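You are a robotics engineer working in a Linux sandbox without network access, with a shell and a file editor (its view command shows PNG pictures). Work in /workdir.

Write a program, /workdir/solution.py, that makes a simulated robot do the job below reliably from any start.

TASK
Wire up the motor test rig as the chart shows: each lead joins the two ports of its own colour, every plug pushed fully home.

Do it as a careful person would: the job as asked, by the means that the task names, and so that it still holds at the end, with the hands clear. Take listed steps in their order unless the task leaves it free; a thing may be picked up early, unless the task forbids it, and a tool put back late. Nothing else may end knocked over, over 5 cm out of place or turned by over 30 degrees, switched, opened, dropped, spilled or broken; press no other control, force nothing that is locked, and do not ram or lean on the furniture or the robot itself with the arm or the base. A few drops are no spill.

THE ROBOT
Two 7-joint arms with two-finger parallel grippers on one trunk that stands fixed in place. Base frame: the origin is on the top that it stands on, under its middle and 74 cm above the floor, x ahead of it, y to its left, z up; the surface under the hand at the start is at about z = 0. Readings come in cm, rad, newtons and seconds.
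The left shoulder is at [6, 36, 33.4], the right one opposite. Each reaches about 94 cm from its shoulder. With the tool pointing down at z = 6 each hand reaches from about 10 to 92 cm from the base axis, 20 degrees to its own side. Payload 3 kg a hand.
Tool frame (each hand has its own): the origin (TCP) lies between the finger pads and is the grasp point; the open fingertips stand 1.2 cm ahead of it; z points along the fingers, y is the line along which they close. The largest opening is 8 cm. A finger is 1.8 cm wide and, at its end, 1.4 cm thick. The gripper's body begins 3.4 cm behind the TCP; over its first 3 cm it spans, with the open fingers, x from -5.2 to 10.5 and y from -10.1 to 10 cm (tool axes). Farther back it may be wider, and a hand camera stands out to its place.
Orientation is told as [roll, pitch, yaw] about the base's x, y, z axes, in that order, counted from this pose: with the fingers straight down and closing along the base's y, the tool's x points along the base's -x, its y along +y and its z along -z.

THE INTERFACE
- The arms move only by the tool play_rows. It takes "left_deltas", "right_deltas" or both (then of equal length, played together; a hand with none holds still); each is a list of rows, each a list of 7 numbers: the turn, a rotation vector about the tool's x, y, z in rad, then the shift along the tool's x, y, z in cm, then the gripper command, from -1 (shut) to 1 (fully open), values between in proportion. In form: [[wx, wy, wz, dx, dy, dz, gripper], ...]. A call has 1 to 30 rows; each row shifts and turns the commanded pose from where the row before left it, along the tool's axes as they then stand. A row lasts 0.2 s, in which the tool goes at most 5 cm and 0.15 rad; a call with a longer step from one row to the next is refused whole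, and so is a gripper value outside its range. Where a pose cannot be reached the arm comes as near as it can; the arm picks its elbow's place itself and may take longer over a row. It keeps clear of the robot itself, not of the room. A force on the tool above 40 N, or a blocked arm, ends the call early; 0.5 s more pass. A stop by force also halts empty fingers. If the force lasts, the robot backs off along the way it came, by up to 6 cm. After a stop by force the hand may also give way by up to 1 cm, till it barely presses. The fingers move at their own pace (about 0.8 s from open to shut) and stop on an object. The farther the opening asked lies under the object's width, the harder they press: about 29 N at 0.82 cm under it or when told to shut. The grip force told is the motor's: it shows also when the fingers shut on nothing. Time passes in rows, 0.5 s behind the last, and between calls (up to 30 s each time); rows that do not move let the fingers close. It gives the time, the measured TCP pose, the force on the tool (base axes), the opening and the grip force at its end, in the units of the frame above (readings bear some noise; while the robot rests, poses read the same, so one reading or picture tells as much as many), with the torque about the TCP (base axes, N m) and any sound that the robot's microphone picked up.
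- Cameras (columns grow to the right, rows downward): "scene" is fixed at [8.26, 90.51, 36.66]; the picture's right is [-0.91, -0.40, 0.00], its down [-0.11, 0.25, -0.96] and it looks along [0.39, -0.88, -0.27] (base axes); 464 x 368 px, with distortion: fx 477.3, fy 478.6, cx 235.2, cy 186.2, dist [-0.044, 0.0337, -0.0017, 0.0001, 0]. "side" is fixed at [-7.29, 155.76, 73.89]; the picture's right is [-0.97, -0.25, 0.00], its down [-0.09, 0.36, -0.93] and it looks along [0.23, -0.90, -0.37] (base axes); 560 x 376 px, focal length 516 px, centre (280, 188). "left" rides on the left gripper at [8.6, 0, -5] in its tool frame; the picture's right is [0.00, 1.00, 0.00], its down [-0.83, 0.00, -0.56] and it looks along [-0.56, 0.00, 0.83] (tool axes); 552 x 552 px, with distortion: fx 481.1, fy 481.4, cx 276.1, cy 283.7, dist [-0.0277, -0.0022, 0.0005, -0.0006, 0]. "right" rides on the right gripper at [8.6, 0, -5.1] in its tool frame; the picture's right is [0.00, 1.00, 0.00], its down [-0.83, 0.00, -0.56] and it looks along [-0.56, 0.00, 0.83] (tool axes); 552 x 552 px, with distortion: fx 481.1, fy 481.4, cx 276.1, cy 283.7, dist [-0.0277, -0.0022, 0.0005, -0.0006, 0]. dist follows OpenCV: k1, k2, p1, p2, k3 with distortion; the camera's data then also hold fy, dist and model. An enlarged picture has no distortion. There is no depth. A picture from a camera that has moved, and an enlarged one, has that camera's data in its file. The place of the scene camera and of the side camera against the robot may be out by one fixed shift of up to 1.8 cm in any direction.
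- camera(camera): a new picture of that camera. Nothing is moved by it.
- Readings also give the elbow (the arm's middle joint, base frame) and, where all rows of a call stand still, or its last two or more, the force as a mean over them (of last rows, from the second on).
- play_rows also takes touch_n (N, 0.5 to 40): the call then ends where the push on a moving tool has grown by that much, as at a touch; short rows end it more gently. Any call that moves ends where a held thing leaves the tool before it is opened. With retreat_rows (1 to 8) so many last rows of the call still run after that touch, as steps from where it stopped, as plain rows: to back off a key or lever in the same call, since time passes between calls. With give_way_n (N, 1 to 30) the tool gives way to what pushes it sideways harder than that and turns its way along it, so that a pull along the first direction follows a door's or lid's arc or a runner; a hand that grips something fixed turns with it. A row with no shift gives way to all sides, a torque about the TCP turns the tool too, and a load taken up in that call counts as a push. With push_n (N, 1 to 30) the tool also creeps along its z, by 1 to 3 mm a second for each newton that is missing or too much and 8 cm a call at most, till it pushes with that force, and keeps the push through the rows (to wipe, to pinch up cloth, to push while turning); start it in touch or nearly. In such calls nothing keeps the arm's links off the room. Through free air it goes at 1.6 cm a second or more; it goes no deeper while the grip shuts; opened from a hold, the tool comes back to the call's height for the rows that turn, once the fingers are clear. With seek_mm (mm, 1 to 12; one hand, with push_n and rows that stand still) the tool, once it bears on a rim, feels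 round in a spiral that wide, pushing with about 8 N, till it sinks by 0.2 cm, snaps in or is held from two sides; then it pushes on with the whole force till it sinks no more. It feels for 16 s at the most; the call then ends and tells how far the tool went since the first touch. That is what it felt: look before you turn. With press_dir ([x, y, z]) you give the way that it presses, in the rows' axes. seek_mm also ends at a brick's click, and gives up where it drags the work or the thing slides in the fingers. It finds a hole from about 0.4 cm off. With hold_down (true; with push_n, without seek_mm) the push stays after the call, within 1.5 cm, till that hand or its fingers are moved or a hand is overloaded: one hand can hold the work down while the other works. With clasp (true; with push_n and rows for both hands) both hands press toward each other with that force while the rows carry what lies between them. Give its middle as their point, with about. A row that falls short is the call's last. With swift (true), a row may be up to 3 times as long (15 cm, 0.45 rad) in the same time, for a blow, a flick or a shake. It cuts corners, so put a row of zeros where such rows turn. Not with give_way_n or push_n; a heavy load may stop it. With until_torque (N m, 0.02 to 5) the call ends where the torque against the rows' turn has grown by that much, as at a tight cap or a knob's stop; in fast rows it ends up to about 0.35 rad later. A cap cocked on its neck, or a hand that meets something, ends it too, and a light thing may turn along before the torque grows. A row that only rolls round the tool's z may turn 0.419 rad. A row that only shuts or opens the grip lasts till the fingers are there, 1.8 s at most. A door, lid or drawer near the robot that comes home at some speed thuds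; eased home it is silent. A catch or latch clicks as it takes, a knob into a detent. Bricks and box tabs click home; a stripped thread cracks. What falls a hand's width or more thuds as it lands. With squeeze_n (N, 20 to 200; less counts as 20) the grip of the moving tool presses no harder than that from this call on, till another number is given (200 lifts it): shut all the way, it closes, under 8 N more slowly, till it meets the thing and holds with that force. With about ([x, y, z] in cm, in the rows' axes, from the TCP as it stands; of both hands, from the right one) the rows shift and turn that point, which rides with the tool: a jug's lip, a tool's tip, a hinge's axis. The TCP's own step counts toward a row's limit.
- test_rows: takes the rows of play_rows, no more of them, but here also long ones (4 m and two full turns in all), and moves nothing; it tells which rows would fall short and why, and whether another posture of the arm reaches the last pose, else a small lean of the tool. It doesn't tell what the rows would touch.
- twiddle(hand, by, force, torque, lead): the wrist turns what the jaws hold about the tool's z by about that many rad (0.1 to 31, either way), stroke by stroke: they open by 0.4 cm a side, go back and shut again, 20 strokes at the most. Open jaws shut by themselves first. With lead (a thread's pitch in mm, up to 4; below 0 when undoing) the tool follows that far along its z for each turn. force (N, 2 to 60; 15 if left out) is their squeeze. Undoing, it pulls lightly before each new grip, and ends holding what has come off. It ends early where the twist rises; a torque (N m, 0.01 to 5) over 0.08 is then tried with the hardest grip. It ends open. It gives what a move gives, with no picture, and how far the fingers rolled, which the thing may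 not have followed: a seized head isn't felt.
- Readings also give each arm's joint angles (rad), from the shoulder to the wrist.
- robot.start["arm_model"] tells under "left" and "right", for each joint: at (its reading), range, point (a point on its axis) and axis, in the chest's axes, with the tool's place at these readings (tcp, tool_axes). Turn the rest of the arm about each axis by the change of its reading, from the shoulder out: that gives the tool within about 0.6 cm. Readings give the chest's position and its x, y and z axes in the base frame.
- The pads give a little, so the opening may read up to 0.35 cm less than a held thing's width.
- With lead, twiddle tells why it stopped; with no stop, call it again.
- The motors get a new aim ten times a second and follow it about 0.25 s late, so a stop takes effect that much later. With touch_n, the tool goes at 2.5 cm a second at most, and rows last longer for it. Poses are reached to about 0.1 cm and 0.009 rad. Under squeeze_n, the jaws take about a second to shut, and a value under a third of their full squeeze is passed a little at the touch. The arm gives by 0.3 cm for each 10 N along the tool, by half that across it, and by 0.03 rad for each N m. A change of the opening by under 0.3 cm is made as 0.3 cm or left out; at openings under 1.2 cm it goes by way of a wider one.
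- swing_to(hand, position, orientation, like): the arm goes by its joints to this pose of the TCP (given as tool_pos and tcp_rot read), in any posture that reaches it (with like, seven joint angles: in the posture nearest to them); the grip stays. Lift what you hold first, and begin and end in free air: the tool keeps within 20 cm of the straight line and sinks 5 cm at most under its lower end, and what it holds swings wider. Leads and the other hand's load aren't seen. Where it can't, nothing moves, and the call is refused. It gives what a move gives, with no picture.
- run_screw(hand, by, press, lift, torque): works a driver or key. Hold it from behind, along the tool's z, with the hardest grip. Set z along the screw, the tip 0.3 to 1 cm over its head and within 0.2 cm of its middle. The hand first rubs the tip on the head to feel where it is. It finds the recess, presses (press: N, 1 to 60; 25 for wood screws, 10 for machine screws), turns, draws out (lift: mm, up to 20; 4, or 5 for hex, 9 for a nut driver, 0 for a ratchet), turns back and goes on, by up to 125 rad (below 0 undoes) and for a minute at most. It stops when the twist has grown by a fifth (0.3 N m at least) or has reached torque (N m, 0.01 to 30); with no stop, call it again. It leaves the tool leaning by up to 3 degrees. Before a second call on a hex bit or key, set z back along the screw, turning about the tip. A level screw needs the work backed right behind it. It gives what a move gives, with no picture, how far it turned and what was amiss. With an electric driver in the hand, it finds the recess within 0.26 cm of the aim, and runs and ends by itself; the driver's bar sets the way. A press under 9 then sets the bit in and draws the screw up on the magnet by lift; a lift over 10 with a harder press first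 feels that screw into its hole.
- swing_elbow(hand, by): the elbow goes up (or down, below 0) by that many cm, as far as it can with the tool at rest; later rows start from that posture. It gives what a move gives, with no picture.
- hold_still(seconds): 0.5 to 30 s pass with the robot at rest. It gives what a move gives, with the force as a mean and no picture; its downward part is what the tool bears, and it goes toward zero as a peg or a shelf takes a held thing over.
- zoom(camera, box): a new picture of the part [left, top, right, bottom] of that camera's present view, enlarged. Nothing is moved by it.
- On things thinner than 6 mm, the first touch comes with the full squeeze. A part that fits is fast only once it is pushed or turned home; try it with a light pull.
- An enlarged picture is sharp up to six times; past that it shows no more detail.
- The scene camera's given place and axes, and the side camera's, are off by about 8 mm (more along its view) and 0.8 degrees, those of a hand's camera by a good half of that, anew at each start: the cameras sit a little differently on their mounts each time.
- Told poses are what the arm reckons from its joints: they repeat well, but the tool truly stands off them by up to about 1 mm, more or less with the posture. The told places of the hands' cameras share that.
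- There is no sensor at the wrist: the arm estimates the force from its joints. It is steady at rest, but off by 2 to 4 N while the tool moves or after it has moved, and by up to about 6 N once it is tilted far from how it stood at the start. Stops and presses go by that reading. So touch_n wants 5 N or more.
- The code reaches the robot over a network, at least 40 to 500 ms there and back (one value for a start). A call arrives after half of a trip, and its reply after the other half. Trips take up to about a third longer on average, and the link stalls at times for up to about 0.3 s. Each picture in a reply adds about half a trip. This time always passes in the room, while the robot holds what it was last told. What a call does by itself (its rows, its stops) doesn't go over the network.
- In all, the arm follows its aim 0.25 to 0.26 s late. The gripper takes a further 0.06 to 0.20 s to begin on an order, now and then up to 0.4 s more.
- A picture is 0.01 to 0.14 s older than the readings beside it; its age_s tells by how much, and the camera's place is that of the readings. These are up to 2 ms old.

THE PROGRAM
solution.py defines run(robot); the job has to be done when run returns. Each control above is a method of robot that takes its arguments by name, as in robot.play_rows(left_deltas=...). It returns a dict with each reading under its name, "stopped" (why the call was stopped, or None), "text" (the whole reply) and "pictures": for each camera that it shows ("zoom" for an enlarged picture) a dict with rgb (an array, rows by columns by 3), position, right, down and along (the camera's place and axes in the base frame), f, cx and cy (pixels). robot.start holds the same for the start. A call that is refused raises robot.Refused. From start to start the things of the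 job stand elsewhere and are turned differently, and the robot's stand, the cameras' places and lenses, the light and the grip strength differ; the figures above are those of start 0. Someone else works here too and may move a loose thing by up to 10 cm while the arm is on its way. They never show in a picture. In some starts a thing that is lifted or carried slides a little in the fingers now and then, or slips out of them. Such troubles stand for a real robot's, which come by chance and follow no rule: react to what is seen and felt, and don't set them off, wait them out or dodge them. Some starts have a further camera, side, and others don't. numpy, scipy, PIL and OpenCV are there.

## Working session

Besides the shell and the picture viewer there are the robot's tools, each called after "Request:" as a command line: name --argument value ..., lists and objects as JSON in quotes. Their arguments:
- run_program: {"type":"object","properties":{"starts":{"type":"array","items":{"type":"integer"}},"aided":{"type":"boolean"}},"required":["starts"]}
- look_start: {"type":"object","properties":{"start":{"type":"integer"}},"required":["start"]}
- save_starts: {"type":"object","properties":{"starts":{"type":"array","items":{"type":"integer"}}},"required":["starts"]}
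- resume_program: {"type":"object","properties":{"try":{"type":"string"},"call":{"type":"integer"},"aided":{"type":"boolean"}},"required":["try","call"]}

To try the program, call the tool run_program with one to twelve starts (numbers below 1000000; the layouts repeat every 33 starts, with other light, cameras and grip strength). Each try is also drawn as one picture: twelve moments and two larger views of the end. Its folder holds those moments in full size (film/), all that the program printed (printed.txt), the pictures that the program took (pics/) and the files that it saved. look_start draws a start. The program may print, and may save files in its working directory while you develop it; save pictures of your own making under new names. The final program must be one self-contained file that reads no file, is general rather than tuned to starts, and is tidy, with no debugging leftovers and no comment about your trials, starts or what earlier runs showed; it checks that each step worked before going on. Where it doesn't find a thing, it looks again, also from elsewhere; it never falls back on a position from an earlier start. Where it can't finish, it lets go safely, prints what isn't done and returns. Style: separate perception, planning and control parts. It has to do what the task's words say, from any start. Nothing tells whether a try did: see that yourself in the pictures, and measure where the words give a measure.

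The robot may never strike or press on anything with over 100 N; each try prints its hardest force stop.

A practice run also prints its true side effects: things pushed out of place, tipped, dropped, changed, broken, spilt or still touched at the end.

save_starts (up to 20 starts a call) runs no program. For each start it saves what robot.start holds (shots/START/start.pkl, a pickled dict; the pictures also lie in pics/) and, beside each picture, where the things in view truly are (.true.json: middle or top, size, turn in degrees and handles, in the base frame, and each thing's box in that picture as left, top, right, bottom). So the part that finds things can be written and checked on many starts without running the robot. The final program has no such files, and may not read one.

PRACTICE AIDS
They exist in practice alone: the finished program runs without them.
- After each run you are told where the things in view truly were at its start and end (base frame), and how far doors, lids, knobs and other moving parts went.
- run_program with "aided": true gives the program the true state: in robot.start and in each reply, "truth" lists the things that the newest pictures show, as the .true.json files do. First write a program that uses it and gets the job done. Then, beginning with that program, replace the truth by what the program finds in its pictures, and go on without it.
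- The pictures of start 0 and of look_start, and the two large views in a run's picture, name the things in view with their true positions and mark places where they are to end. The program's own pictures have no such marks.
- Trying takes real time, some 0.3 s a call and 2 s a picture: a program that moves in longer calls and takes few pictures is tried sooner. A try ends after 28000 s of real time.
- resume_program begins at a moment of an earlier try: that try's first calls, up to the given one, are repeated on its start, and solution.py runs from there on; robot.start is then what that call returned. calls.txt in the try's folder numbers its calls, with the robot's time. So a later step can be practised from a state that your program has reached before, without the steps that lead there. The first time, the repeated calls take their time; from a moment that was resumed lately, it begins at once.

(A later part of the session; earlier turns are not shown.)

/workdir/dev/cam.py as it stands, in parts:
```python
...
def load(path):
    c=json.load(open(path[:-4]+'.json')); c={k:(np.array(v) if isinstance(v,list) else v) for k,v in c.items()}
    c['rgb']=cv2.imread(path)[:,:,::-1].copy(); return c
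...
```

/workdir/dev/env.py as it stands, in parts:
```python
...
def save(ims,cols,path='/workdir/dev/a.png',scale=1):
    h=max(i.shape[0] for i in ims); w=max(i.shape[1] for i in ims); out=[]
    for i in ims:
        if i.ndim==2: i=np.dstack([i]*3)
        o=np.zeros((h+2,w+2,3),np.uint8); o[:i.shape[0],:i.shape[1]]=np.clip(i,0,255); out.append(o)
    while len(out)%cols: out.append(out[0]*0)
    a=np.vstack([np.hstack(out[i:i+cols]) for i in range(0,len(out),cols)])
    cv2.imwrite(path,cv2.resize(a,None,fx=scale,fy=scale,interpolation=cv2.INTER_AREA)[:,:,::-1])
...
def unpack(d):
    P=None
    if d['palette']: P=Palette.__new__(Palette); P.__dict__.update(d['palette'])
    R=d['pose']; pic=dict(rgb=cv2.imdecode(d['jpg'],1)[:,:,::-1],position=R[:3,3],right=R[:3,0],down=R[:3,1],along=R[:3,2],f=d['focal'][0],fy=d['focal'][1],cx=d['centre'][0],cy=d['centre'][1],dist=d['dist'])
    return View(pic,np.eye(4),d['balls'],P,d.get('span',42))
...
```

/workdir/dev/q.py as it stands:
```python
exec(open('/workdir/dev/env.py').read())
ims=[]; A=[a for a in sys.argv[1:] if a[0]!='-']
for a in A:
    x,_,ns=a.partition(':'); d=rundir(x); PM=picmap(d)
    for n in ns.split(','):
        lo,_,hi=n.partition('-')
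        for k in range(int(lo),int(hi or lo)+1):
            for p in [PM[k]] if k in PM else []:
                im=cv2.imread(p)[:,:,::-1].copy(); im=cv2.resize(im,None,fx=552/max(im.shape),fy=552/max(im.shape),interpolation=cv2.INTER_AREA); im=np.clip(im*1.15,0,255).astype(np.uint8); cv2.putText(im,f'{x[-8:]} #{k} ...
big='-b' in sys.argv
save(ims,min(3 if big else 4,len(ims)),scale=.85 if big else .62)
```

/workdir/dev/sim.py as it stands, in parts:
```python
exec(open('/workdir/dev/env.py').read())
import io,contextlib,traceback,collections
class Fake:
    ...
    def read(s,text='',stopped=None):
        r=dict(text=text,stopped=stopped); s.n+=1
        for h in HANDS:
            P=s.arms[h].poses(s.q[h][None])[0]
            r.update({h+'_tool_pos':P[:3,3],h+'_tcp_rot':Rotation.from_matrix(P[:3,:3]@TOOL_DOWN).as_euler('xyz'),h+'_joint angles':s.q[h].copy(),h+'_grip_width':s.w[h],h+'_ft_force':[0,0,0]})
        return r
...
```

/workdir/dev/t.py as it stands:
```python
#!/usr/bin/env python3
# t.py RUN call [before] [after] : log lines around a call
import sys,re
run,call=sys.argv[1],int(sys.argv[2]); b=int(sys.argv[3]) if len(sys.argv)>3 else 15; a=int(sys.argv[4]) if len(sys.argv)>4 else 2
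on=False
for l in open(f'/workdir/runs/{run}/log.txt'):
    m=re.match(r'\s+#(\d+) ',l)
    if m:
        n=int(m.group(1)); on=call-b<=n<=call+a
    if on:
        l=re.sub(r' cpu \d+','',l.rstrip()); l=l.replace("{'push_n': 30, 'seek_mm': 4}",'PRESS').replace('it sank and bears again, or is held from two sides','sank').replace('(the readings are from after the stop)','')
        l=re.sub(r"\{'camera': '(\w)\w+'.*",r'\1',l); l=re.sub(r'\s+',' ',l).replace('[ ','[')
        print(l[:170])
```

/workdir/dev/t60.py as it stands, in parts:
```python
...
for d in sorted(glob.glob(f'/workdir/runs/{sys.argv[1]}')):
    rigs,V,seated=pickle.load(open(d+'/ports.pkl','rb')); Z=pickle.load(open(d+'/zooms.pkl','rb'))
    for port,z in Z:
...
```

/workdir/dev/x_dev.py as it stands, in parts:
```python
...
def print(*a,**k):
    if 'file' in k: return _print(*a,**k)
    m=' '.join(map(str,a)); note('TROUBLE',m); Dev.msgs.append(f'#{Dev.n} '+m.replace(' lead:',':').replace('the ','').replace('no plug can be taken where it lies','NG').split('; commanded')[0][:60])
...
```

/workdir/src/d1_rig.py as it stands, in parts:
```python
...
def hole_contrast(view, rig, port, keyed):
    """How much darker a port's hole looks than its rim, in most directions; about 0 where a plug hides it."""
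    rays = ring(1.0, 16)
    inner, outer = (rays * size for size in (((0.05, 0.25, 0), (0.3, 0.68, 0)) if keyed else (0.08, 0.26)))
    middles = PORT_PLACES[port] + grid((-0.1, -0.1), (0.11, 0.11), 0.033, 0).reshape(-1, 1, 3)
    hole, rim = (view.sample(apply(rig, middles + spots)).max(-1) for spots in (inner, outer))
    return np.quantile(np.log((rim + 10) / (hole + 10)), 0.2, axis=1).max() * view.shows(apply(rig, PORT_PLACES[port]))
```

```bash
cd /workdir; python3 dev/q.py 076_start67:1426,1432-1434 -b; grep -n "1431\|1430\|1429" runs/076_start67/calls.txt | cut -c1-400;  python3 dev/t.py 076_start67 1431 22 10 | cut -c1-200
```

```text
856:856 1429.2 s swing_to
857:857 1429.4 s camera
858:858 1430.1 s zoom
1429:1429 2280.7 s play_rows
1430:1430 2281.8 s play_rows
1431:1431 2282.7 s play_rows
 #1409 t2244 swin r [43.98 -22.68 22.37] [13 6 69] w 7.96 F [2. -0. 0.]
 #1410 t2247 swin r [48.35 -23.53 18.34] [1 -1 139] w 7.96 F [3. 1. 1.]
 #1411 t2248 swin r [49.69 -23.73 17.05] [0 0 154] w 7.96 F [2. 1. 2.]
 #1412 zoom r
 fit 88 rest blue [44.22 -21.47 0.55] slope 0 moved [0. -0.01 0.11] [0. 0.04] roll 0 fit 0.91 | err [0.12 0.03 -0.05] 90
 #1413 t2251 play r [49.67 -23.73 17.05] [0 0 154] w 3.45 F [2. 1. 1.]
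 #1414 t2253 swin r [48.62 -23.12 15.07] [-10 13 152] w 3.45 F [3. 0. 2.]
 #1415 t2255 swin r [45.55 -22.44 9.68] [-16 -5 114] w 3.45 F [3. 1. 1.]
 #1416 t2257 swin r [43.7 -22.52 6.31] [0 0 61] w 3.45 F [2. -0. 3.]
 #1417 zoom r
 fit 89 near blue [44.14 -21.51 0.55] slope 0 moved [-0. 0.05 0.07] [-0. -0.01] roll 0 fit [0.86] | err [0.04 -0.01 -0.05] 90
 #1418 t2259 play r [43.54 -22.57 2.72] [0 0 62] w 1.96 F [3. 1. 3.]
 #1419 t2261 play r [43.68 -22.52 1.32] [0 0 62] w 1.96 F [3. 3. 2.] {'touch_n': 12}
 #1420 t2262 play r [43.68 -22.53 1.33] [0 0 62] w 1.01 F [3. 4. 3.]
 #1421 t2266 play r [43.68 -22.46 26.21] [0 0 62] w 1.01 F [2. 1. 2.]
> hand_over right blue>0
 #1422 t2269 swin r [36.75 -26.07 26.03] [33 -24 87] w 1.01 F [4. -0. -0.]
 #1423 t2270 play l [36.96 36.99 44.01] [0 0 -90] w 4.0 F [0. 0. 3.]
 #1424 t2273 swin l [44.15 3.79 41.94] [-48 -9 -16] w 4.0 F [-0. 2. -1.]
 #1425 t2276 swin l [36.63 -18.38 28.64] [7 66 95] w 4.0 F [-1. 0. 0.]
 #1426 zoom l
 fit 90 over blue [-1.22 -0.01 0.86] slope 2 moved [-0.06 -0.01 -0.11] [-0.03 -0.02] roll 0 fit 0.58
 #1427 t2277 play l [36.52 -21.58 27.41] [6 64 94] w 4.0 F [-1. 2. 1.]
 #1428 t2279 play l [36.47 -22.93 26.7 ] [7 63 95] w 4.0 F [-1. 0. 1.] {'touch_n': 12}
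 #1429 t2281 play l [36.46 -22.92 26.7 ] [7 63 95] w 1.08 F [-1. -1. 1.]
 #1430 t2282 play r [36.77 -26.05 26.02] [33 -24 87] w 3.01 F [3. 0. -0.]
 #1431 t2283 play r [36.77 -26.06 26. ] [33 -24 87] w 3.01 F [2. -0. 2.] the force on the tool passed its limit at 175 N 
TROUBLE blue lead: the right hand did not get there (stopped in row 1 (left hand): the force on the tool passed its limit at 175 N ; the commanded pose is now the measure
 SNAP recover
 #1432 camera r
 #1433 camera l
 #1434 zoom s
> recover
> set_down right
 #1435 t2285 play r [37.92 -26.87 27.72] [33 -24 87] w 3.01 F [2. -1. 1.]
 #1436 t2286 play r [37.92 -26.87 27.7 ] [33 -24 87] w 5.52 F [2. -1. 1.]
 #1437 t2289 play r [42.66 -30.19 34.6 ] [33 -24 87] w 5.52 F [2. -1. 1.]
 #1438 t2290 play r [42.71 -30.14 34.64] [33 -24 87] w 6.03 F [3. -1. 0.]
 #1439 t2292 swin r [37.01 -37.06 44.03] [0 0 90] w 6.03 F [5. 1. 2.]
> set_down left
 set down at [35.54 -22.94 26.91]
 #1440 t2293 play l [35.55 -22.94 26.91] [8 63 94] w 1.69 F [0. 1. 1.]
 #1441 t2294 play l [35.73 -21. 27.89] [8 63 94] w 1.69 F [-0. 3. 1.]
```

View /workdir/dev/a.png

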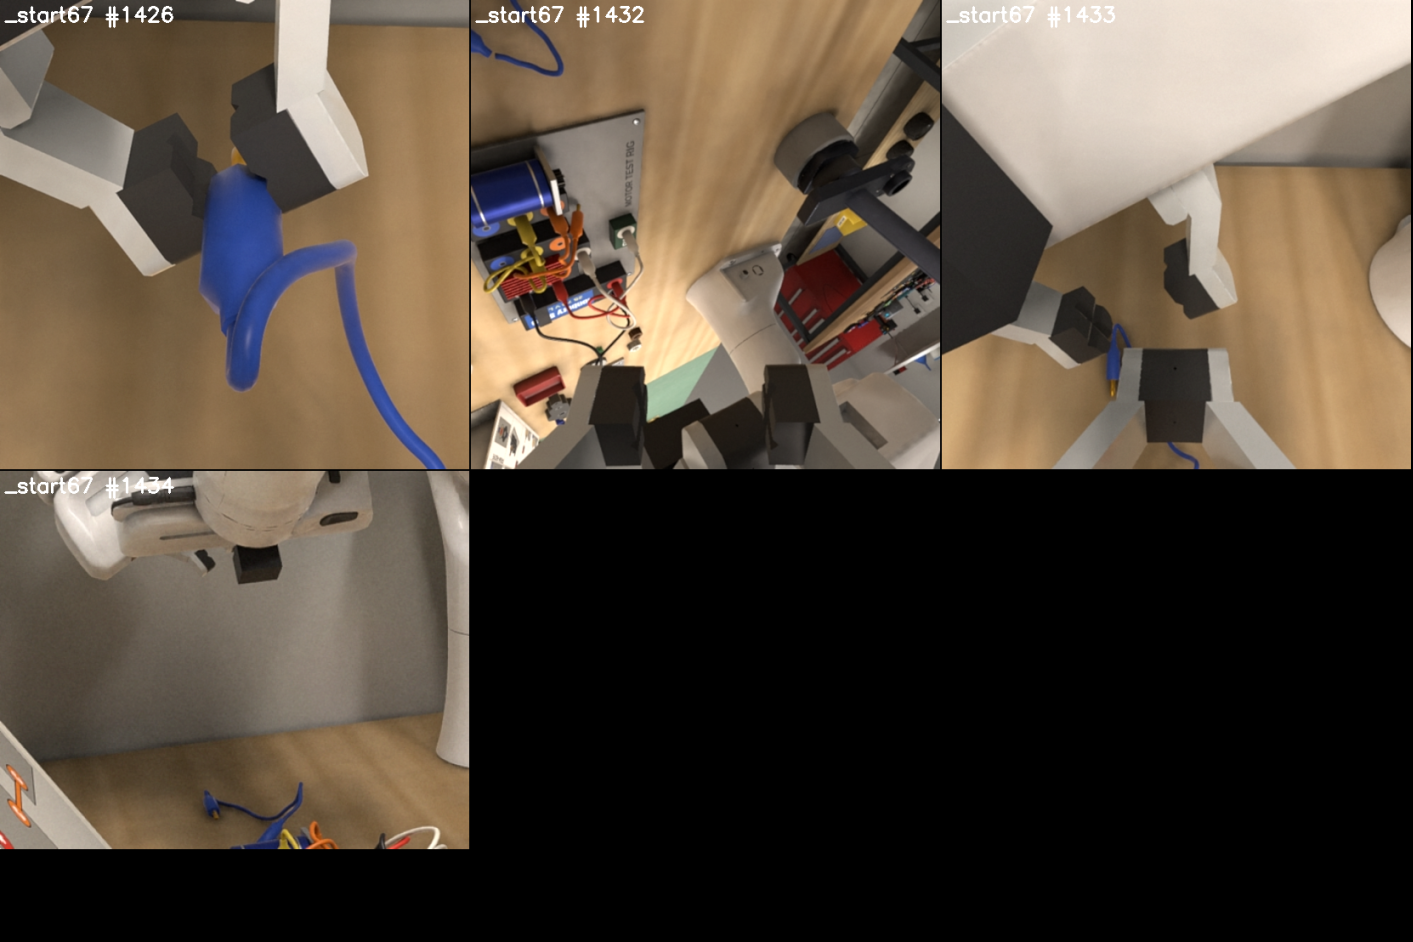

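```bash
cd /workdir; grep -H "passed its limit at" runs/0[4-7]*/log.txt | grep -v TROUBLE | sed -E 's/runs\/([^/]*)\/log.txt: *(#[0-9]+) .*(play|swin) (.).* w ([0-9.]+) .*limit at ([0-9]+) N.*/\6 \1 \2 \3 \4 w\5/' | sort -rn | head -20; python3 - <<'E'
import re,glob
n=0
for d in glob.glob('/workdir/runs/0[4-7]*/log.txt'):
    n+=sum(l.startswith('> hand_over') for l in open(d))
print('handovers',n)
E
```

```text
175 076_start67 #1431 play r w3.01
63 061_start15 #1129 play r w0.22
53 056_start2 #687 swin r w5.87
52 073_start15 #1108 play r w1.06
50 056_start13 #321 swin r w6.0
46 076_start64 #2334 swin l w3.81
46 061_start6 #320 play l w1.04
45 061_start3 #455 play l w1.85
45 048_start0 #337 swin r w5.98
44 076_start61 #1373 play r w1.64
44 075_start48 #231 swin r w1.04
43 076_start69 #1980 play r w5.55
43 076_start67 #1072 swin l w1.06
42 074_start24 #641 play l w5.07
41 076_start61 #1755 play l w1.04
41 056_start9 #555 play l w1.03
40 076_start64 #1121 play l w0.24
40 076_start63 #132 play r w1.05
40 076_start61 #1733 play l w1.04
40 076_start61 #1712 play l w1.04
handovers 815
```

```bash
cd /workdir; grep -n "SHOULDER_GAP\|NECK_OPENING" dev/bak/src_074/*.py | head -3; cat src/b_things.py | sed -n 1,63p; python3 dev/t.py 075_start50 172 4 4 | cut -c1-150; python3 - <<'E'
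import re,glob,collections
# which ports' leave pops, and what hand yaw
for d in sorted(glob.glob('/workdir/runs/076_*/log.txt')):
    L=open(d).read().splitlines()
    for i,l in enumerate(L):
        if l.startswith('> leave_plug'):
            seg=[]
            for m in L[i+1:]:
                if m.startswith('>'): break
                seg.append(m)
            if any('pop' in m for m in seg) or sum('zoom' in m for m in seg) and any('push_n' in m for m in seg):
                print(d.split('/')[-2],l[13:30],re.search(r'\] (\[[^]]*\]) w',seg[0])[1],'POP' if any('pop' in m for m in seg) else '', 'repush' if any('push_n' in m for m in seg) else '',[m.strip()[:60] for m in seg if 'port' in m])
E
```

```text
dev/bak/src_074/g_plans.py:6:NECK_OPENING, SHOULDER_GAP = 0.7, 0.25       # fingers at this opening come to rest so far behind a plug's body
dev/bak/src_074/i_job.py:409:        home = seat @ turn("z", np.arctan2(-axes[0, 1], axes[1, 1])) @ inverse(inline_hold(shape, -SHOULDER_GAP))
dev/bak/src_074/i_job.py:412:        self.hands.fingers(hand, NECK_OPENING)
# =============================================================================
# The things of the job
# =============================================================================

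FINGERTIP, PAD = 1.2, 1.8
CABLE_LENGTH = 22.0
DISC_RADIUS = 1.07
BLADE_WIDTH, BLADE_THICKNESS = 0.8, 0.25
COLOURS = ("blue", "yellow", "orange", "white", "red", "black")     # so each lead leans over filled ports

# The ports' usual colours and their places on the rig, whose origin lies on the table.
PORTS = [("blue", (2.82, -5.94, 2.65)), ("yellow", (0, -5.94, 2.65)), ("orange", (-2.82, -5.94, 2.65)),
         ("blue", (2.82, 0, 2.65)), ("yellow", (0, 0, 2.65)), ("orange", (-2.82, 0, 2.65)),
         ("black", (2.11, 6.65, 2.65)), ("red", (-1.52, 6.65, 2.65)), ("white", (-4.84, 3.33, 2.65)),
         ("white", (-10.37, 3.02, 2.15)), ("red", (-8.57, 12.88, 2.96)), ("black", (-8.57, 15.29, 2.96))]
PORT_PLACES = np.array([place for _, place in PORTS])

# Low and high corners of the rig's parts.
RIG_PLATE = ((-12.7, -12.2, 0), (5.2, 17.8, 0.5))
RIG_PARTS = [((-4.2, -7.2, 0), (4.2, -4.7, 2.65)),      # motor terminals
             ((-3.0, -11.4, 0), (4.1, -7.2, 4.1)),      # motor
             ((-3.2, -11.8, 0), (-2.7, -7.2, 4.5)),     # its mount
             ((-4.7, -10.2, 1.6), (-3.2, -8.5, 3.3)),   # its pinion
             ((-4.3, -1.2, 0), (4.2, 7.9, 2.65)),       # controller
             ((-5.9, 1.5, 0), (-4.2, 5.1, 2.65)),       # its signal socket
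             ((-2.4, 1.5, 0), (3.8, 5.2, 3.25)),        # its heat sink
             ((-11.6, 1.8, 0), (-8.9, 6.1, 2.15)),      # receiver
             ((-10.4, 11.6, 0), (3.9, 16.7, 3.1))]      # battery

CHART_WIDTH, CHART_HEIGHT, CHART_DEPTH, CHART_LEAN = 42.0, 26.5, 19.5, 25 * DEG


class PlugShape:
    """A plug's measures back from its tip. Its frame lies at the tip, with z along the pin
    and x along the wide side of a flat blade. It turns about its middle, or where fingers have it in the hold."""

    def __init__(self, colour, hold=None):
        self.colour, self.keyed = colour, colour == "white"
        self.pin_colour = "black" if self.keyed else "brass"
        self.pin, self.radius = (0.92, 0.6) if self.keyed else (1.38, 0.55)
        self.pin_radius = 0.125 if self.keyed else 0.2
        self.shoulder = self.pin + 2.47
        self.middle = (self.pin + self.shoulder) / 2
        self.neck = self.shoulder + 0.43
        self.end = self.neck + 0.43
        self.pivot = self.middle if hold is None else (hold[2, 3] - FINGERTIP + self.shoulder) / 2

    @staticmethod
    def points(poses, *behind):
        return apply(poses, [(0, 0, -s) for s in behind])

    def centre(self, poses):
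        return apply(poses, (0, 0, -self.middle))

    def nudge(self, values):
        """A shift along the plug's x, y and z, and a turn about x, y and maybe z through the pivot."""
        pivot = make_pose((0, 0, -self.pivot))
        return pivot @ small_pose(np.r_[values, 0][:6]) @ inverse(pivot)


def seated_pose(rig, port, shape):
    """A plug that is home in the port, its blade along the rig's y."""
    return rig @ make_pose(PORT_PLACES[port] - shape.pin * UP, np.array([(0, 1, 0), (1, 0, 0), (0, 0, -1)]))
 #168 t353 play r [40.52 0.23 7. ] [0 0 0] w 0.66 F [1. 1. -0.]
 #169 t355 play r [40.5 0.2 6.26] [0 0 0] w 1.21 F [1. 0. 1.] {'push_n': 12}
 #170 t356 play r [40.52 0.21 6.25] [0 0 0] w 1.01 F [0. 1. 1.]
 #171 t358 play r [40.53 0.2 6.33] [0 0 0] w 1.72 F [1. 2. 1.]
 #172 t359 play r [40.51 0.23 8.48] [0 0 0] w 1.72 F [2. -1. 0.]
 #173 t361 play r [40.51 0.23 8.47] [0 0 0] w 5.5 F [2. -1. 0.]
 #174 t364 play r [37.61 0.23 17.52] [0 0 0] w 5.5 F [-0. -0. 0.]
 #175 t366 play r [37.61 0.23 17.5 ] [0 0 0] w 6.01 F [-1. -0. 0.]
 #176 t369 swin r [44.59 -18.46 32.41] [2 0 45] w 6.01 F [1. -0. 2.]
076_start60 left yellow>4 cpu [  1   1 180]  repush ['port 4 [0.16 0.54 0.08] [np.float64(0.0)]']
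076_start61 left blue>0 cpu 1 [ -1  -6 -30]  repush ['port 0 [0.11 0.72 0.23] [np.float64(0.1)]']
076_start61 left yellow>4 cpu [  1  -5 -15]  repush ['port 4 [0.12 0.67 0.19] [np.float64(0.1)]']
076_start61 right black>11 cp [ 0  2 60] POP  ['port 11 [0.06 0.67 0.16] [np.float64(0.2)]']
076_start61 right black>11 cp [ 1 -1 75]  repush ['port 11 [0.31 0.77 0.25] [np.float64(0.3)]']
076_start61 right black>11 cp [-1 -2 60]  repush ['port 11 [0.41 0.68 0.18] [np.float64(0.0)]']
076_start61 right red>7 cpu 1 [ 0 -3 60]  repush ['port 7 [0.14 0.61 0.13] [np.float64(0.1)]']
076_start62 right black>11 cp [-1 -3 45] POP  ['port 11 [-0.03  0.67  0.18] [np.float64(-0.0)]']
076_start62 right black>6 cpu [ 0 -2 60]  repush ['port 6 [0.59 0.34 0.  ] [np.float64(0.0)]']
076_start64 right yellow>1 cp [  0  -2 137] POP  ['port 1 [0.01 0.83 0.27] [np.float64(0.0)]']
076_start64 right yellow>4 cp [-1 -4  0]  repush ['port 4 [0.14 0.74 0.23] [np.float64(0.1)]']
076_start64 right black>11 cp [-1 -4 89]  repush ['port 11 [0.12 0.54 0.09] [np.float64(0.0)]']
076_start64 left orange>2 cpu [  0  -1 136] POP  ['port 2 [-0.03  0.82  0.25] [np.float64(0.0)]']
076_start64 left blue>0 cpu 1 [-3  1 32]  repush ['port 0 [0.47 0.58 0.11] [np.float64(0.0)]']
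076_start64 right blue>3 cpu  [0 1 1] POP repush ['port 3 [1.02 0.51 0.06] [np.float64(0.0)]']
076_start65 right orange>5 cp [ 0 -3  1]  repush ['port 5 [0.11 0.74 0.23] [np.float64(-0.0)]']
076_start66 right black>11 cp [ 0 -2 44] POP repush ['port 11 [0.3  0.68 0.19] [np.float64(-0.0)]']
076_start66 right black>6 cpu [-1  1 88]  repush ['port 6 [0.29 0.68 0.17] [np.float64(0.0)]']
076_start66 left red>7 cpu 10 [-1 -5 45]  repush ['port 7 [0.71 0.51 0.06] [np.float64(-0.0)]']
076_start67 right yellow>1 cp [  0  -2 136] POP  ['port 1 [0.   0.8  0.25] [np.float64(0.0)]']
076_start67 left black>6 cpu  [-2 -3 60]  repush ['port 6 [0.42 0.6  0.13] [np.float64(0.0)]']
076_start67 left blue>0 cpu 9 [ 0 -4 -1] POP  ['port 0 [-0.08  0.41  0.01] [np.float64(0.0)]']
076_start67 right blue>3 cpu  [  1  -4 135]  repush ['port 3 [0.75 0.65 0.17] [np.float64(0.0)]']
076_start68 left yellow>1 cpu [   1    1 -180]  repush ['port 1 [0.38 0.64 0.14] [np.float64(0.0)]']
076_start68 right black>11 cp [ 1 -3 45] POP repush ['port 11 [0.26 0.68 0.19] [np.float64(0.0)]']
076_start68 left yellow>4 cpu [  1  -6 -30]  repush ['port 4 [0.23 0.55 0.09] [np.float64(0.2)]']
076_start69 right yellow>1 cp [ -1  -4 135] POP  ['port 1 [0.04 0.82 0.28] [np.float64(0.0)]']
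076_start69 right yellow>4 cp [ 1 -3  0]  repush ['port 4 [0.18 0.68 0.19] [np.float64(0.1)]']
076_start69 right orange>2 cp [ -1  -1 150] POP  ['port 2 [-0.01  0.81  0.26] [np.float64(0.0)]']
076_start69 left white>9 cpu  [  -1   -5 -129]  repush ['port 9 [0.16 0.52 0.07] []']
076_start69 left red>7 cpu 10 [ 0  0 45]  repush ['port 7 [0.18 0.74 0.21] [np.float64(0.1)]']
076_start69 right black>11 cp [-1 -2 45] POP repush ['port 11 [0.36 0.7  0.2 ] [np.float64(0.0)]']
076_start69 left yellow>1 cpu [ 0  0 45] POP  ['port 1 [0.01 0.79 0.25] [np.float64(0.0)]']
```

```bash
cd /workdir; cat > dev/zl.py <<'E'
# zl.py GLOB who thr : zoomed port views whose rise is off the truth
exec(open('/workdir/dev/env.py').read())
import glob
ims=[]; E=[]
for d in sorted(glob.glob('/workdir/runs/'+sys.argv[1])):
    for port,z in pickle.load(open(d+'/zooms.pkl','rb')):
        if z['who']!=sys.argv[2] or z['open'] or not z['true']: continue
        e=z['rise']-z['true'][0]; E.append((e,z['fit']))
        if abs(e)>float(sys.argv[3]):
            im=cv2.imdecode(z['jpg'],1)[:,:,::-1].copy(); im=cv2.resize(im,(420,420),interpolation=cv2.INTER_AREA); im=np.clip(im*1.3,0,255).astype(np.uint8)
            cv2.putText(im,f"{d[-2:]} #{z['n']} p{port} r{z['rise']:.2f} f{z['fit']:.2f} t{z['true'][0]}",(5,20),0,.6,(255,255,255),2); ims.append(im)
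E=np.array(E); print(len(E),'bad',len(ims),'median',np.median(E[:,0]),'mad',np.median(abs(E[:,0])))
if ims: save(ims[:15],5,scale=.7)
E
python3 dev/zl.py '076_*' leave_plug 0.13
```

```text
142 bad 17 median 0.00243995260903207 mad 0.03621935016166966
```

View /workdir/dev/a.png

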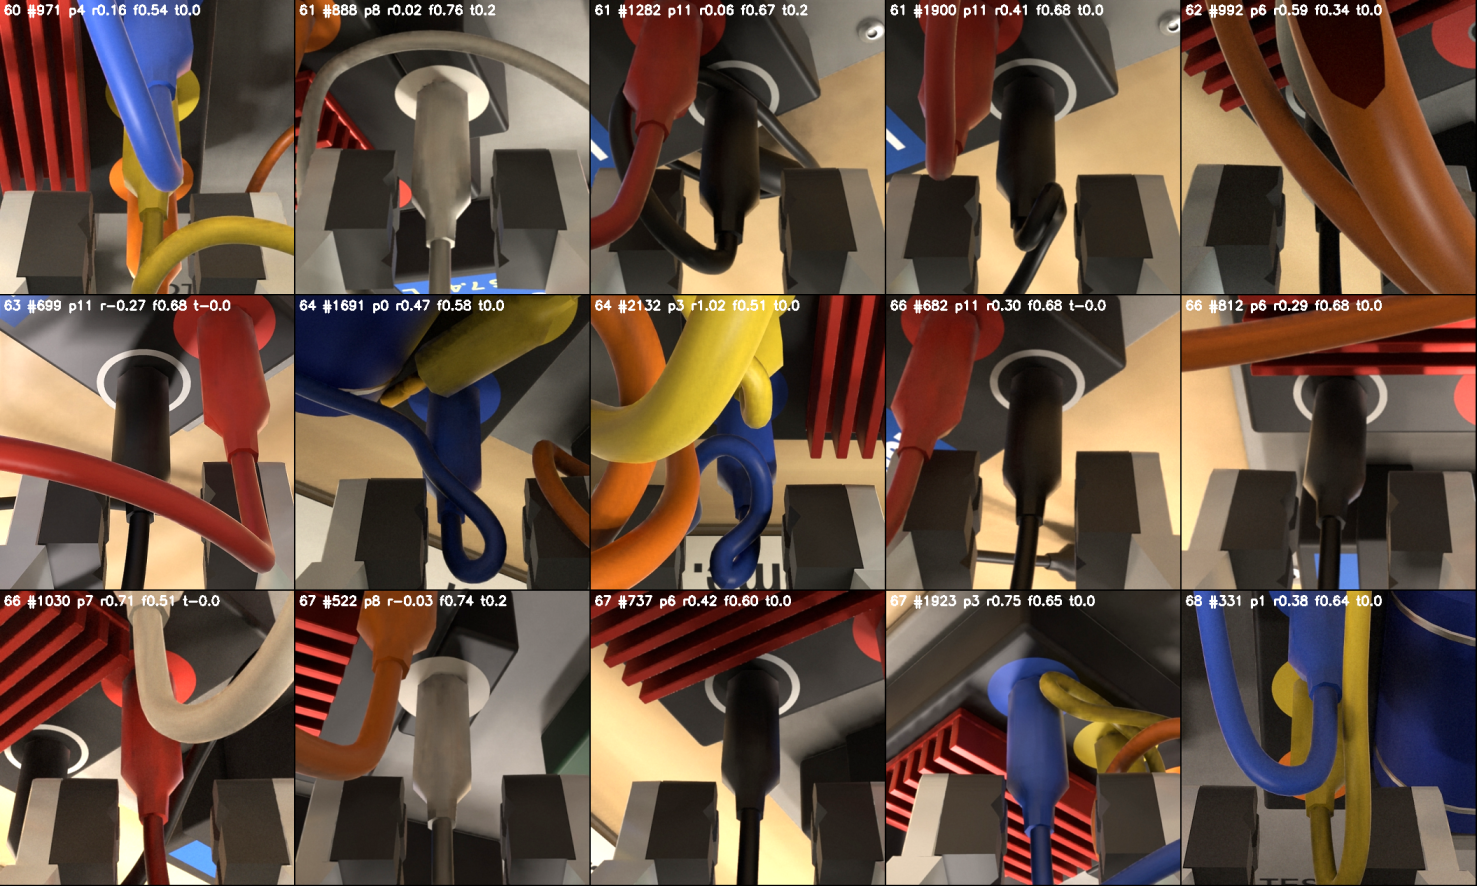

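```bash
cd /workdir; cat dev/env.py | cut -c1-220; cat src/c_vision.py | sed -n 1,77p; sed -n '/def hole_contrast/,$p' src/d1_rig.py src/d2_colours.py | head -30
```

```text
import sys,glob,pickle,json,time
for _p in sorted(glob.glob('/workdir/src/*.py')): exec(compile(open(_p).read(),_p,'exec'))
np.set_printoptions(precision=2,suppress=True,linewidth=170)
def start(k): return pickle.load(open(f'/workdir/shots/{k}/start.pkl','rb'))
def loadpic(path):
    c=json.load(open(path[:-4]+'.json')); c['rgb']=cv2.imread(path)[:,:,::-1].copy(); return c
def survey(k):
    return pickle.load(open(sorted(glob.glob(f'/workdir/runs/*_start{k}/survey.pkl'))[-1],'rb'))
def save(ims,cols,path='/workdir/dev/a.png',scale=1):
    h=max(i.shape[0] for i in ims); w=max(i.shape[1] for i in ims); out=[]
    for i in ims:
        if i.ndim==2: i=np.dstack([i]*3)
        o=np.zeros((h+2,w+2,3),np.uint8); o[:i.shape[0],:i.shape[1]]=np.clip(i,0,255); out.append(o)
    while len(out)%cols: out.append(out[0]*0)
    a=np.vstack([np.hstack(out[i:i+cols]) for i in range(0,len(out),cols)])
    cv2.imwrite(path,cv2.resize(a,None,fx=scale,fy=scale,interpolation=cv2.INTER_AREA)[:,:,::-1])
def own_balls(tool,opening):
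    b=finger_balls(opening); return apply(tool,b[:,:3]),b[:,3]+0.15
CAL=pickle.load(open('/workdir/dev/cal.pkl','rb'))
def views_of(k,tags=('over',)):
    L=survey(k); P={h:Palette(View(p,CAL[k][h][0],own_balls(T,8)),CAL[k][h][1]) for t,h,p,_,T in L if t=='mid'}
    return [View(p,CAL[k][h][0],own_balls(T,8),P[h]) for t,h,p,_,T in L if t in tags]
def true_plugs(k):
    T={}
    for l in survey(k):
        for t in l[3]:
            if t['name'].endswith('plug'): T[(t['name'],tuple(t['centre']))]=t
    return list(T.values())

def room_of(k,V=None):
    room=Room(); room.rig=CAL[k]['left'][1]; F=Floor()
    for v in (V or views_of(k))[::-1]: F.take_in(v,room)
    room.chart=find_chart(F); return room,F
def draw_plug(im,v,sh,pose,S=1,col=(255,0,255)):
    for rings in ([(sh.pin,sh.radius),(sh.shoulder,sh.radius),(sh.neck,.25)],[(0.05,.13),(.2,.2),(sh.pin,.2)]):
        p,_=outline(v,pose,np.concatenate([ring(r,32)-b*UP for b,r in rings])); u=(v.project(apply(pose,p))+.5)*S-.5
        for x in u: cv2.circle(im,np.round(x).astype(int).tolist(),1,col,-1)
def unpack(d):
    P=None
    if d['palette']: P=Palette.__new__(Palette); P.__dict__.update(d['palette'])
    R=d['pose']; pic=dict(rgb=cv2.imdecode(d['jpg'],1)[:,:,::-1],position=R[:3,3],right=R[:3,0],down=R[:3,1],along=R[:3,2],f=d['focal'][0],fy=d['focal'][1],cx=d['centre'][0],cy=d['centre'][1],dist=d['dist'])
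    return View(pic,np.eye(4),d['balls'],P,d.get('span',42))
def rundir(x=None):
    import os
    L=sorted(glob.glob(f'/workdir/runs/*_start{x}' if x is not None and '_' not in str(x) else f'/workdir/runs/{x or "*"}'),key=os.path.getmtime); return L[-1]
def fits_of(x=None): return pickle.load(open(rundir(x)+'/fits.pkl','rb'))
def picmap(d):
    import os,re
    P=sorted((p for p in glob.glob(d+'/pics/*.png') if not os.path.basename(p).startswith('000_')),key=lambda p:int(os.path.basename(p).split('_')[0]))
    N=[int(m[1]) for l in open(d+'/log.txt') if (m:=re.match(r'\s+#(\d+) (camera|zoom)',l)) and 'REFUSED' not in l]
    return dict(zip(N,P[len(P)-len(N):]))
# =============================================================================
# Perception
# =============================================================================

class View:
    """A picture with its camera. mount corrects the told place of a hand's camera, and
    balls (centres, radii) are parts of the robot that may be in the way. It shows about span cm across."""

    def __init__(self, picture, mount=np.eye(4), balls=((), ()), palette=None, span=42):
        axes = np.column_stack([picture["right"], picture["down"], picture["along"]])
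        self.told = make_pose(picture["position"], Rotation.from_matrix(axes).as_matrix())
        self.pose = self.told @ mount
        self.image = np.ascontiguousarray(picture["rgb"], np.float32)
        self.focal = np.array([picture["f"], picture.get("fy", picture["f"])])
        self.centre = np.array([picture["cx"], picture["cy"]])
        self.dist = picture.get("dist", (0, 0, 0, 0, 0))
        self.depth = self.ball_depths(self.local(np.reshape(balls[0], (-1, 3))), np.array(balls[1]))
        self.depth[:2] = self.depth[-2:] = self.depth[:, :2] = self.depth[:, -2:] = 0
        self.shares = palette.shares(self.image, span) if palette else {}

    @property
    def place(self):
        return self.pose[:3, 3]

    def local(self, points):
        return (np.asarray(points, float) - self.place) @ self.pose[:3, :3]

    def ball_depths(self, centres, radii):
        """For each pixel, the depth of the nearest ball that covers it."""
        size = self.image.shape[1::-1]
        pixels = np.stack(np.meshgrid(*(np.arange(1.5, n, 4) for n in size)), -1)
        rays = unit(np.dstack([(pixels - self.centre) / self.focal, np.ones(pixels.shape[:2])]))
        along = rays @ centres.T
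        covered = (along > 0) & (along ** 2 > (centres ** 2).sum(1) - radii ** 2)
        depths = np.min(np.where(covered, centres[:, 2], 1e3), -1, initial=1e3)
        return cv2.resize(np.float32(depths), size, interpolation=cv2.INTER_NEAREST)

    def scale(self, point):
        """Pixels to the cm at the point."""
        return self.focal[0] / max(self.local(point)[2], 1)

    def project(self, points):
        local = self.local(points)
        depth = np.maximum(local[..., 2], 1e-3)
        x, y = local[..., 0] / depth, local[..., 1] / depth
        k1, k2, p1, p2, k3 = self.dist
        r2 = np.minimum(x * x + y * y, 1.5)
        radial = 1 + r2 * (k1 + r2 * (k2 + r2 * k3))
        bent = np.stack([x * radial + 2 * p1 * x * y + p2 * (r2 + 2 * x * x),
                         y * radial + 2 * p2 * x * y + p1 * (r2 + 2 * y * y)], -1)
        return np.clip(bent * self.focal + self.centre, -1e4, 1e4)

    def shows(self, points):
        """Whether the points lie in the picture, and not behind the robot."""
        depth = self.local(points)[..., 2]
        return (depth > 1) & (depth < self.sample(points, self.depth))

    def sample(self, points, image=None):
        """The picture's (or another image's) values where the points appear."""
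        return lookup(self.image if image is None else image, self.project(points))


def lookup(image, pixels):
    places = np.asarray(pixels, np.float32).reshape(-1, 2)
    padded = np.resize(places, (len(places) // 512 + 1, 512, 2))
    values = cv2.remap(image, padded, None, cv2.INTER_LINEAR, borderMode=cv2.BORDER_REPLICATE)
    return values.reshape(-1, *image.shape[2:])[:len(places)].reshape(np.shape(pixels)[:-1] + image.shape[2:])


def ring(radius, count=40):
    return radius * np.array([flat(angle) for angle in np.arange(count) * 2 * np.pi / count])


def grid(low, high, step, height):
    """Points on a level plane; x grows with the rows and y with the columns."""
    x, y = np.meshgrid(*map(np.arange, low[:2], high[:2], np.broadcast_to(step, 2)), indexing="ij")
    return np.stack([x, y, np.full_like(x, height, float)], -1)
def hole_contrast(view, rig, port, keyed):
    """How much darker a port's hole looks than its rim, in most directions; about 0 where a plug hides it."""
    rays = ring(1.0, 16)
    inner, outer = (rays * size for size in (((0.05, 0.25, 0), (0.3, 0.68, 0)) if keyed else (0.08, 0.26)))
    middles = PORT_PLACES[port] + grid((-0.1, -0.1), (0.11, 0.11), 0.033, 0).reshape(-1, 1, 3)
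    hole, rim = (view.sample(apply(rig, middles + spots)).max(-1) for spots in (inner, outer))
    return np.quantile(np.log((rim + 10) / (hole + 10)), 0.2, axis=1).max() * view.shows(apply(rig, PORT_PLACES[port]))
def chroma(rgb):
    """log(R/G) and log(B/G), which shade and brightness leave nearly alone."""
    logs = np.log(rgb + 8)
    return logs[..., ::2] - logs[..., 1:2]


def lightness(rgb):
    return np.log(rgb + 8).mean(-1)


def soft_step(x):
    return 0.5 + 0.5 * np.tanh(x)


def surroundings(image, span):
    """The median over some 3.5 cm around each pixel of an image that is span cm across."""
    cells = cv2.resize(np.float32(image), (max(round(span / 0.7), 5),) * 2, interpolation=cv2.INTER_AREA)
    return cv2.resize(cv2.medianBlur(cells, 5), image.shape[::-1])


class Palette:
    """How one camera shows colours, gauged on the rig's grey plate and on the table around it."""
```

```bash
cd /workdir; python3 - <<'E'
exec(open('dev/env.py').read())
import collections
rows=[]
for d in sorted(glob.glob('/workdir/runs/076_*')):
    for port,z in pickle.load(open(d+'/zooms.pkl','rb')):
        if z['who']!='watch_ports': continue
        v=unpack(z); hc=hole_contrast(v,z['rig'],port,port in(8,9))
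        rows.append((d[-2:],z['n'],port,hc,z['fit'],z['rise'],z['weight'],z['true'][0] if z['true'] else np.nan))
pickle.dump(rows,open('/tmp/rows.pkl','wb'))
A=np.array([r[2:] for r in rows]); rnd=~np.isin(A[:,0],(8,9)); has=np.isfinite(A[:,5])
print('n',len(A))
print('round with plug: hc pct',np.percentile(A[rnd&has,1],[50,90,99,100]),'fit pct',np.percentile(A[rnd&has,2],[1,5,20,50]))
print('round no truth: hc',np.sort(A[rnd&~has,1]).round(2)[:60],'\n fit of low hc',A[rnd&~has&(A[:,1]<.6),2].round(2))
print('white hc',np.sort(A[~rnd,1]).round(2)); print('white fit, low hc',np.sort(A[~rnd&(A[:,1]<.6),2]).round(2))
e=A[rnd&has,3]-A[rnd&has,5]; w=A[rnd&has,4]
for lo,hi in((0,.03),(.03,.08),(.08,.15),(.15,1)):
    m=(w>=lo)&(w<hi); print(lo,hi,m.sum(),'>.12:',(abs(e[m])>.12).mean().round(2),'mad',np.median(abs(e[m])).round(3))
E
```

```text
n 2279
round with plug: hc pct [-0.01  0.08  0.17  0.36] fit pct [0.46 0.53 0.61 0.67]
round no truth: hc [-0.06 -0.02  0.02  0.03  0.03  0.04  0.05  0.06  0.06  0.07  0.07  0.07  0.07  0.08  0.08  0.1   0.1   0.11  0.11  0.13  0.15  0.16  0.17  0.2   0.2   0.22  0.23  0.24
  0.25  0.25  0.26  0.28  0.31  0.33  0.33  0.33  0.34  0.37  0.37  0.38  0.38  0.38  0.39  0.39  0.4   0.4   0.41  0.42  0.42  0.42  0.42  0.42  0.43  0.43  0.43  0.43
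  0.43  0.44  0.44  0.44] 
 fit of low hc [0.27 0.39 0.38 0.4  0.26 0.4  0.3  0.4  0.24 0.39 0.4  0.26 0.27 0.46 0.51 0.54 0.43 0.38 0.27 0.42 0.21 0.39 0.26 0.41 0.21 0.39 0.29 0.27 0.31 0.42 0.4  0.41 0.39
 0.36 0.25 0.29 0.28 0.27 0.37 0.45 0.43 0.39 0.39 0.48 0.51 0.36 0.32 0.42 0.42 0.35 0.37 0.32 0.41 0.45 0.29 0.37 0.55 0.45 0.39 0.5  0.4  0.26 0.43 0.41 0.26 0.27
 0.3  0.41 0.26 0.26 0.33 0.31 0.34 0.38 0.22 0.27 0.39 0.27 0.4  0.4  0.27 0.39 0.24 0.4  0.27 0.4  0.27 0.33 0.27 0.33 0.33 0.35 0.27 0.35 0.29 0.34 0.27 0.33 0.35
 0.34 0.27 0.34 0.27 0.34 0.29 0.35 0.36 0.27 0.36 0.35]
white hc [-0.47 -0.39 -0.39 -0.34 -0.34 -0.26 -0.22 -0.2  -0.18 -0.18 -0.15 -0.14 -0.13 -0.13 -0.13 -0.13 -0.13 -0.13 -0.12 -0.12 -0.12 -0.12 -0.12 -0.12 -0.12 -0.12 -0.11 -0.11
 -0.11 -0.11 -0.11 -0.11 -0.11 -0.11 -0.11 -0.11 -0.11 -0.11 -0.11 -0.11 -0.11 -0.11 -0.11 -0.11 -0.1  -0.1  -0.1  -0.1  -0.1  -0.1  -0.1  -0.1  -0.1  -0.1  -0.1  -0.1
 -0.1  -0.1  -0.1  -0.1  -0.1  -0.1  -0.09 -0.09 -0.09 -0.09 -0.09 -0.09 -0.09 -0.09 -0.09 -0.09 -0.09 -0.09 -0.09 -0.09 -0.09 -0.09 -0.09 -0.09 -0.09 -0.09 -0.09 -0.09
 -0.09 -0.09 -0.09 -0.09 -0.09 -0.09 -0.08 -0.08 -0.08 -0.08 -0.08 -0.08 -0.08 -0.08 -0.08 -0.08 -0.08 -0.08 -0.08 -0.08 -0.08 -0.08 -0.08 -0.08 -0.08 -0.08 -0.08 -0.08
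 -0.08 -0.08 -0.08 -0.08 -0.07 -0.07 -0.07 -0.07 -0.07 -0.07 -0.07 -0.07 -0.07 -0.07 -0.07 -0.07 -0.07 -0.07 -0.07 -0.07 -0.07 -0.07 -0.07 -0.07 -0.06 -0.06 -0.06 -0.06
 -0.06 -0.06 -0.06 -0.06 -0.06 -0.06 -0.06 -0.06 -0.06 -0.06 -0.06 -0.06 -0.06 -0.06 -0.06 -0.06 -0.06 -0.06 -0.06 -0.05 -0.05 -0.05 -0.05 -0.05 -0.05 -0.05 -0.05 -0.05
 -0.05 -0.05 -0.05 -0.05 -0.05 -0.05 -0.05 -0.05 -0.05 -0.05 -0.05 -0.05 -0.04 -0.04 -0.04 -0.04 -0.04 -0.04 -0.04 -0.04 -0.04 -0.04 -0.04 -0.04 -0.04 -0.04 -0.04 -0.03
 -0.03 -0.03 -0.03 -0.03 -0.03 -0.03 -0.03 -0.03 -0.03 -0.03 -0.03 -0.03 -0.03 -0.03 -0.03 -0.03 -0.02 -0.02 -0.02 -0.02 -0.02 -0.02 -0.02 -0.02 -0.02 -0.02 -0.02 -0.02
 -0.02 -0.02 -0.02 -0.02 -0.01 -0.01 -0.01 -0.01 -0.01 -0.01 -0.01 -0.01 -0.   -0.   -0.   -0.   -0.    0.    0.    0.    0.01  0.01  0.01  0.01  0.01  0.01  0.01  0.02
  0.02  0.02  0.02  0.02  0.02  0.02  0.02  0.02  0.03  0.03  0.03  0.03  0.03  0.03  0.03  0.03  0.03  0.03  0.03  0.03  0.03  0.03  0.03  0.03  0.04  0.04  0.04  0.04
  0.04  0.04  0.04  0.04  0.04  0.04  0.04  0.04  0.04  0.04  0.04  0.04  0.04  0.05  0.05  0.05  0.05  0.05  0.05  0.06  0.06  0.06  0.06  0.06  0.06  0.06  0.06  0.06
  0.06  0.06  0.06  0.06  0.06  0.06  0.07  0.07  0.07  0.07  0.07  0.07  0.07  0.07  0.07  0.08  0.08  0.08  0.09  0.09  0.09  0.09  0.1   0.1   0.1   0.11  0.11  0.11
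  0.11  0.12  0.13  0.13  0.14  0.15  0.15  0.19  1.6   1.63  1.7   1.71  1.71  1.71  1.72  1.73  1.73  1.73  1.73  1.73  1.74  1.74  1.74  1.74  1.74  1.74  1.75  1.75
  1.75  1.75  1.75  1.75  1.75  1.76  1.76  1.76  1.76  1.76  1.76  1.76  1.77  1.77  1.77  1.77  1.77  1.78  1.78  1.78  1.78  1.78  1.78  1.79  1.79  1.8   1.8   1.8
  1.93]
white fit, low hc [0.14 0.14 0.15 0.15 0.23 0.24 0.34 0.34 0.34 0.35 0.35 0.36 0.36 0.39 0.4  0.41 0.43 0.43 0.43 0.45 0.46 0.46 0.49 0.5  0.51 0.51 0.52 0.52 0.52 0.52 0.52 0.53 0.53
 0.53 0.54 0.54 0.54 0.54 0.54 0.54 0.55 0.55 0.55 0.55 0.55 0.55 0.55 0.55 0.55 0.55 0.56 0.56 0.56 0.56 0.57 0.57 0.57 0.57 0.57 0.57 0.57 0.57 0.57 0.58 0.58 0.58
 0.58 0.58 0.58 0.58 0.58 0.58 0.58 0.58 0.58 0.58 0.59 0.59 0.59 0.59 0.59 0.59 0.59 0.59 0.59 0.59 0.59 0.59 0.6  0.6  0.6  0.6  0.6  0.6  0.6  0.6  0.6  0.6  0.6
 0.61 0.61 0.61 0.61 0.61 0.61 0.61 0.62 0.62 0.62 0.62 0.62 0.62 0.62 0.62 0.62 0.62 0.62 0.62 0.62 0.63 0.63 0.63 0.63 0.63 0.63 0.63 0.63 0.63 0.64 0.64 0.64 0.64
 0.64 0.64 0.64 0.64 0.64 0.64 0.65 0.65 0.65 0.65 0.65 0.65 0.65 0.65 0.65 0.65 0.65 0.65 0.65 0.65 0.65 0.66 0.66 0.66 0.66 0.66 0.66 0.66 0.66 0.67 0.67 0.67 0.67
 0.67 0.67 0.68 0.68 0.68 0.68 0.68 0.68 0.68 0.68 0.69 0.69 0.69 0.69 0.69 0.69 0.69 0.7  0.7  0.7  0.7  0.7  0.7  0.7  0.7  0.7  0.7  0.7  0.7  0.7  0.7  0.7  0.7
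 0.71 0.71 0.71 0.71 0.71 0.71 0.71 0.71 0.71 0.71 0.71 0.71 0.71 0.71 0.71 0.71 0.71 0.72 0.72 0.72 0.72 0.72 0.72 0.72 0.72 0.72 0.72 0.72 0.73 0.73 0.73 0.73 0.73
 0.73 0.73 0.73 0.73 0.73 0.73 0.73 0.73 0.74 0.74 0.74 0.74 0.74 0.74 0.74 0.74 0.74 0.74 0.74 0.74 0.74 0.74 0.74 0.74 0.74 0.74 0.75 0.75 0.75 0.75 0.75 0.75 0.76
 0.76 0.76 0.76 0.76 0.76 0.76 0.76 0.76 0.76 0.76 0.76 0.76 0.77 0.77 0.77 0.77 0.77 0.77 0.77 0.77 0.78 0.78 0.78 0.78 0.78 0.78 0.78 0.78 0.78 0.78 0.78 0.78 0.78
 0.78 0.78 0.78 0.78 0.79 0.79 0.79 0.79 0.79 0.79 0.79 0.79 0.79 0.8  0.8  0.8  0.8  0.8  0.8  0.8  0.8  0.8  0.8  0.81 0.81 0.81 0.81 0.81 0.81 0.81 0.81 0.82 0.82
 0.83 0.83 0.83 0.84 0.84 0.84 0.84 0.85 0.85 0.85 0.85 0.86 0.88 0.88]
0 0.03 77 >.12: 0.34 mad 0.09
0.03 0.08 286 >.12: 0.21 mad 0.049
0.08 0.15 391 >.12: 0.08 mad 0.032
0.15 1 713 >.12: 0.04 mad 0.025
```

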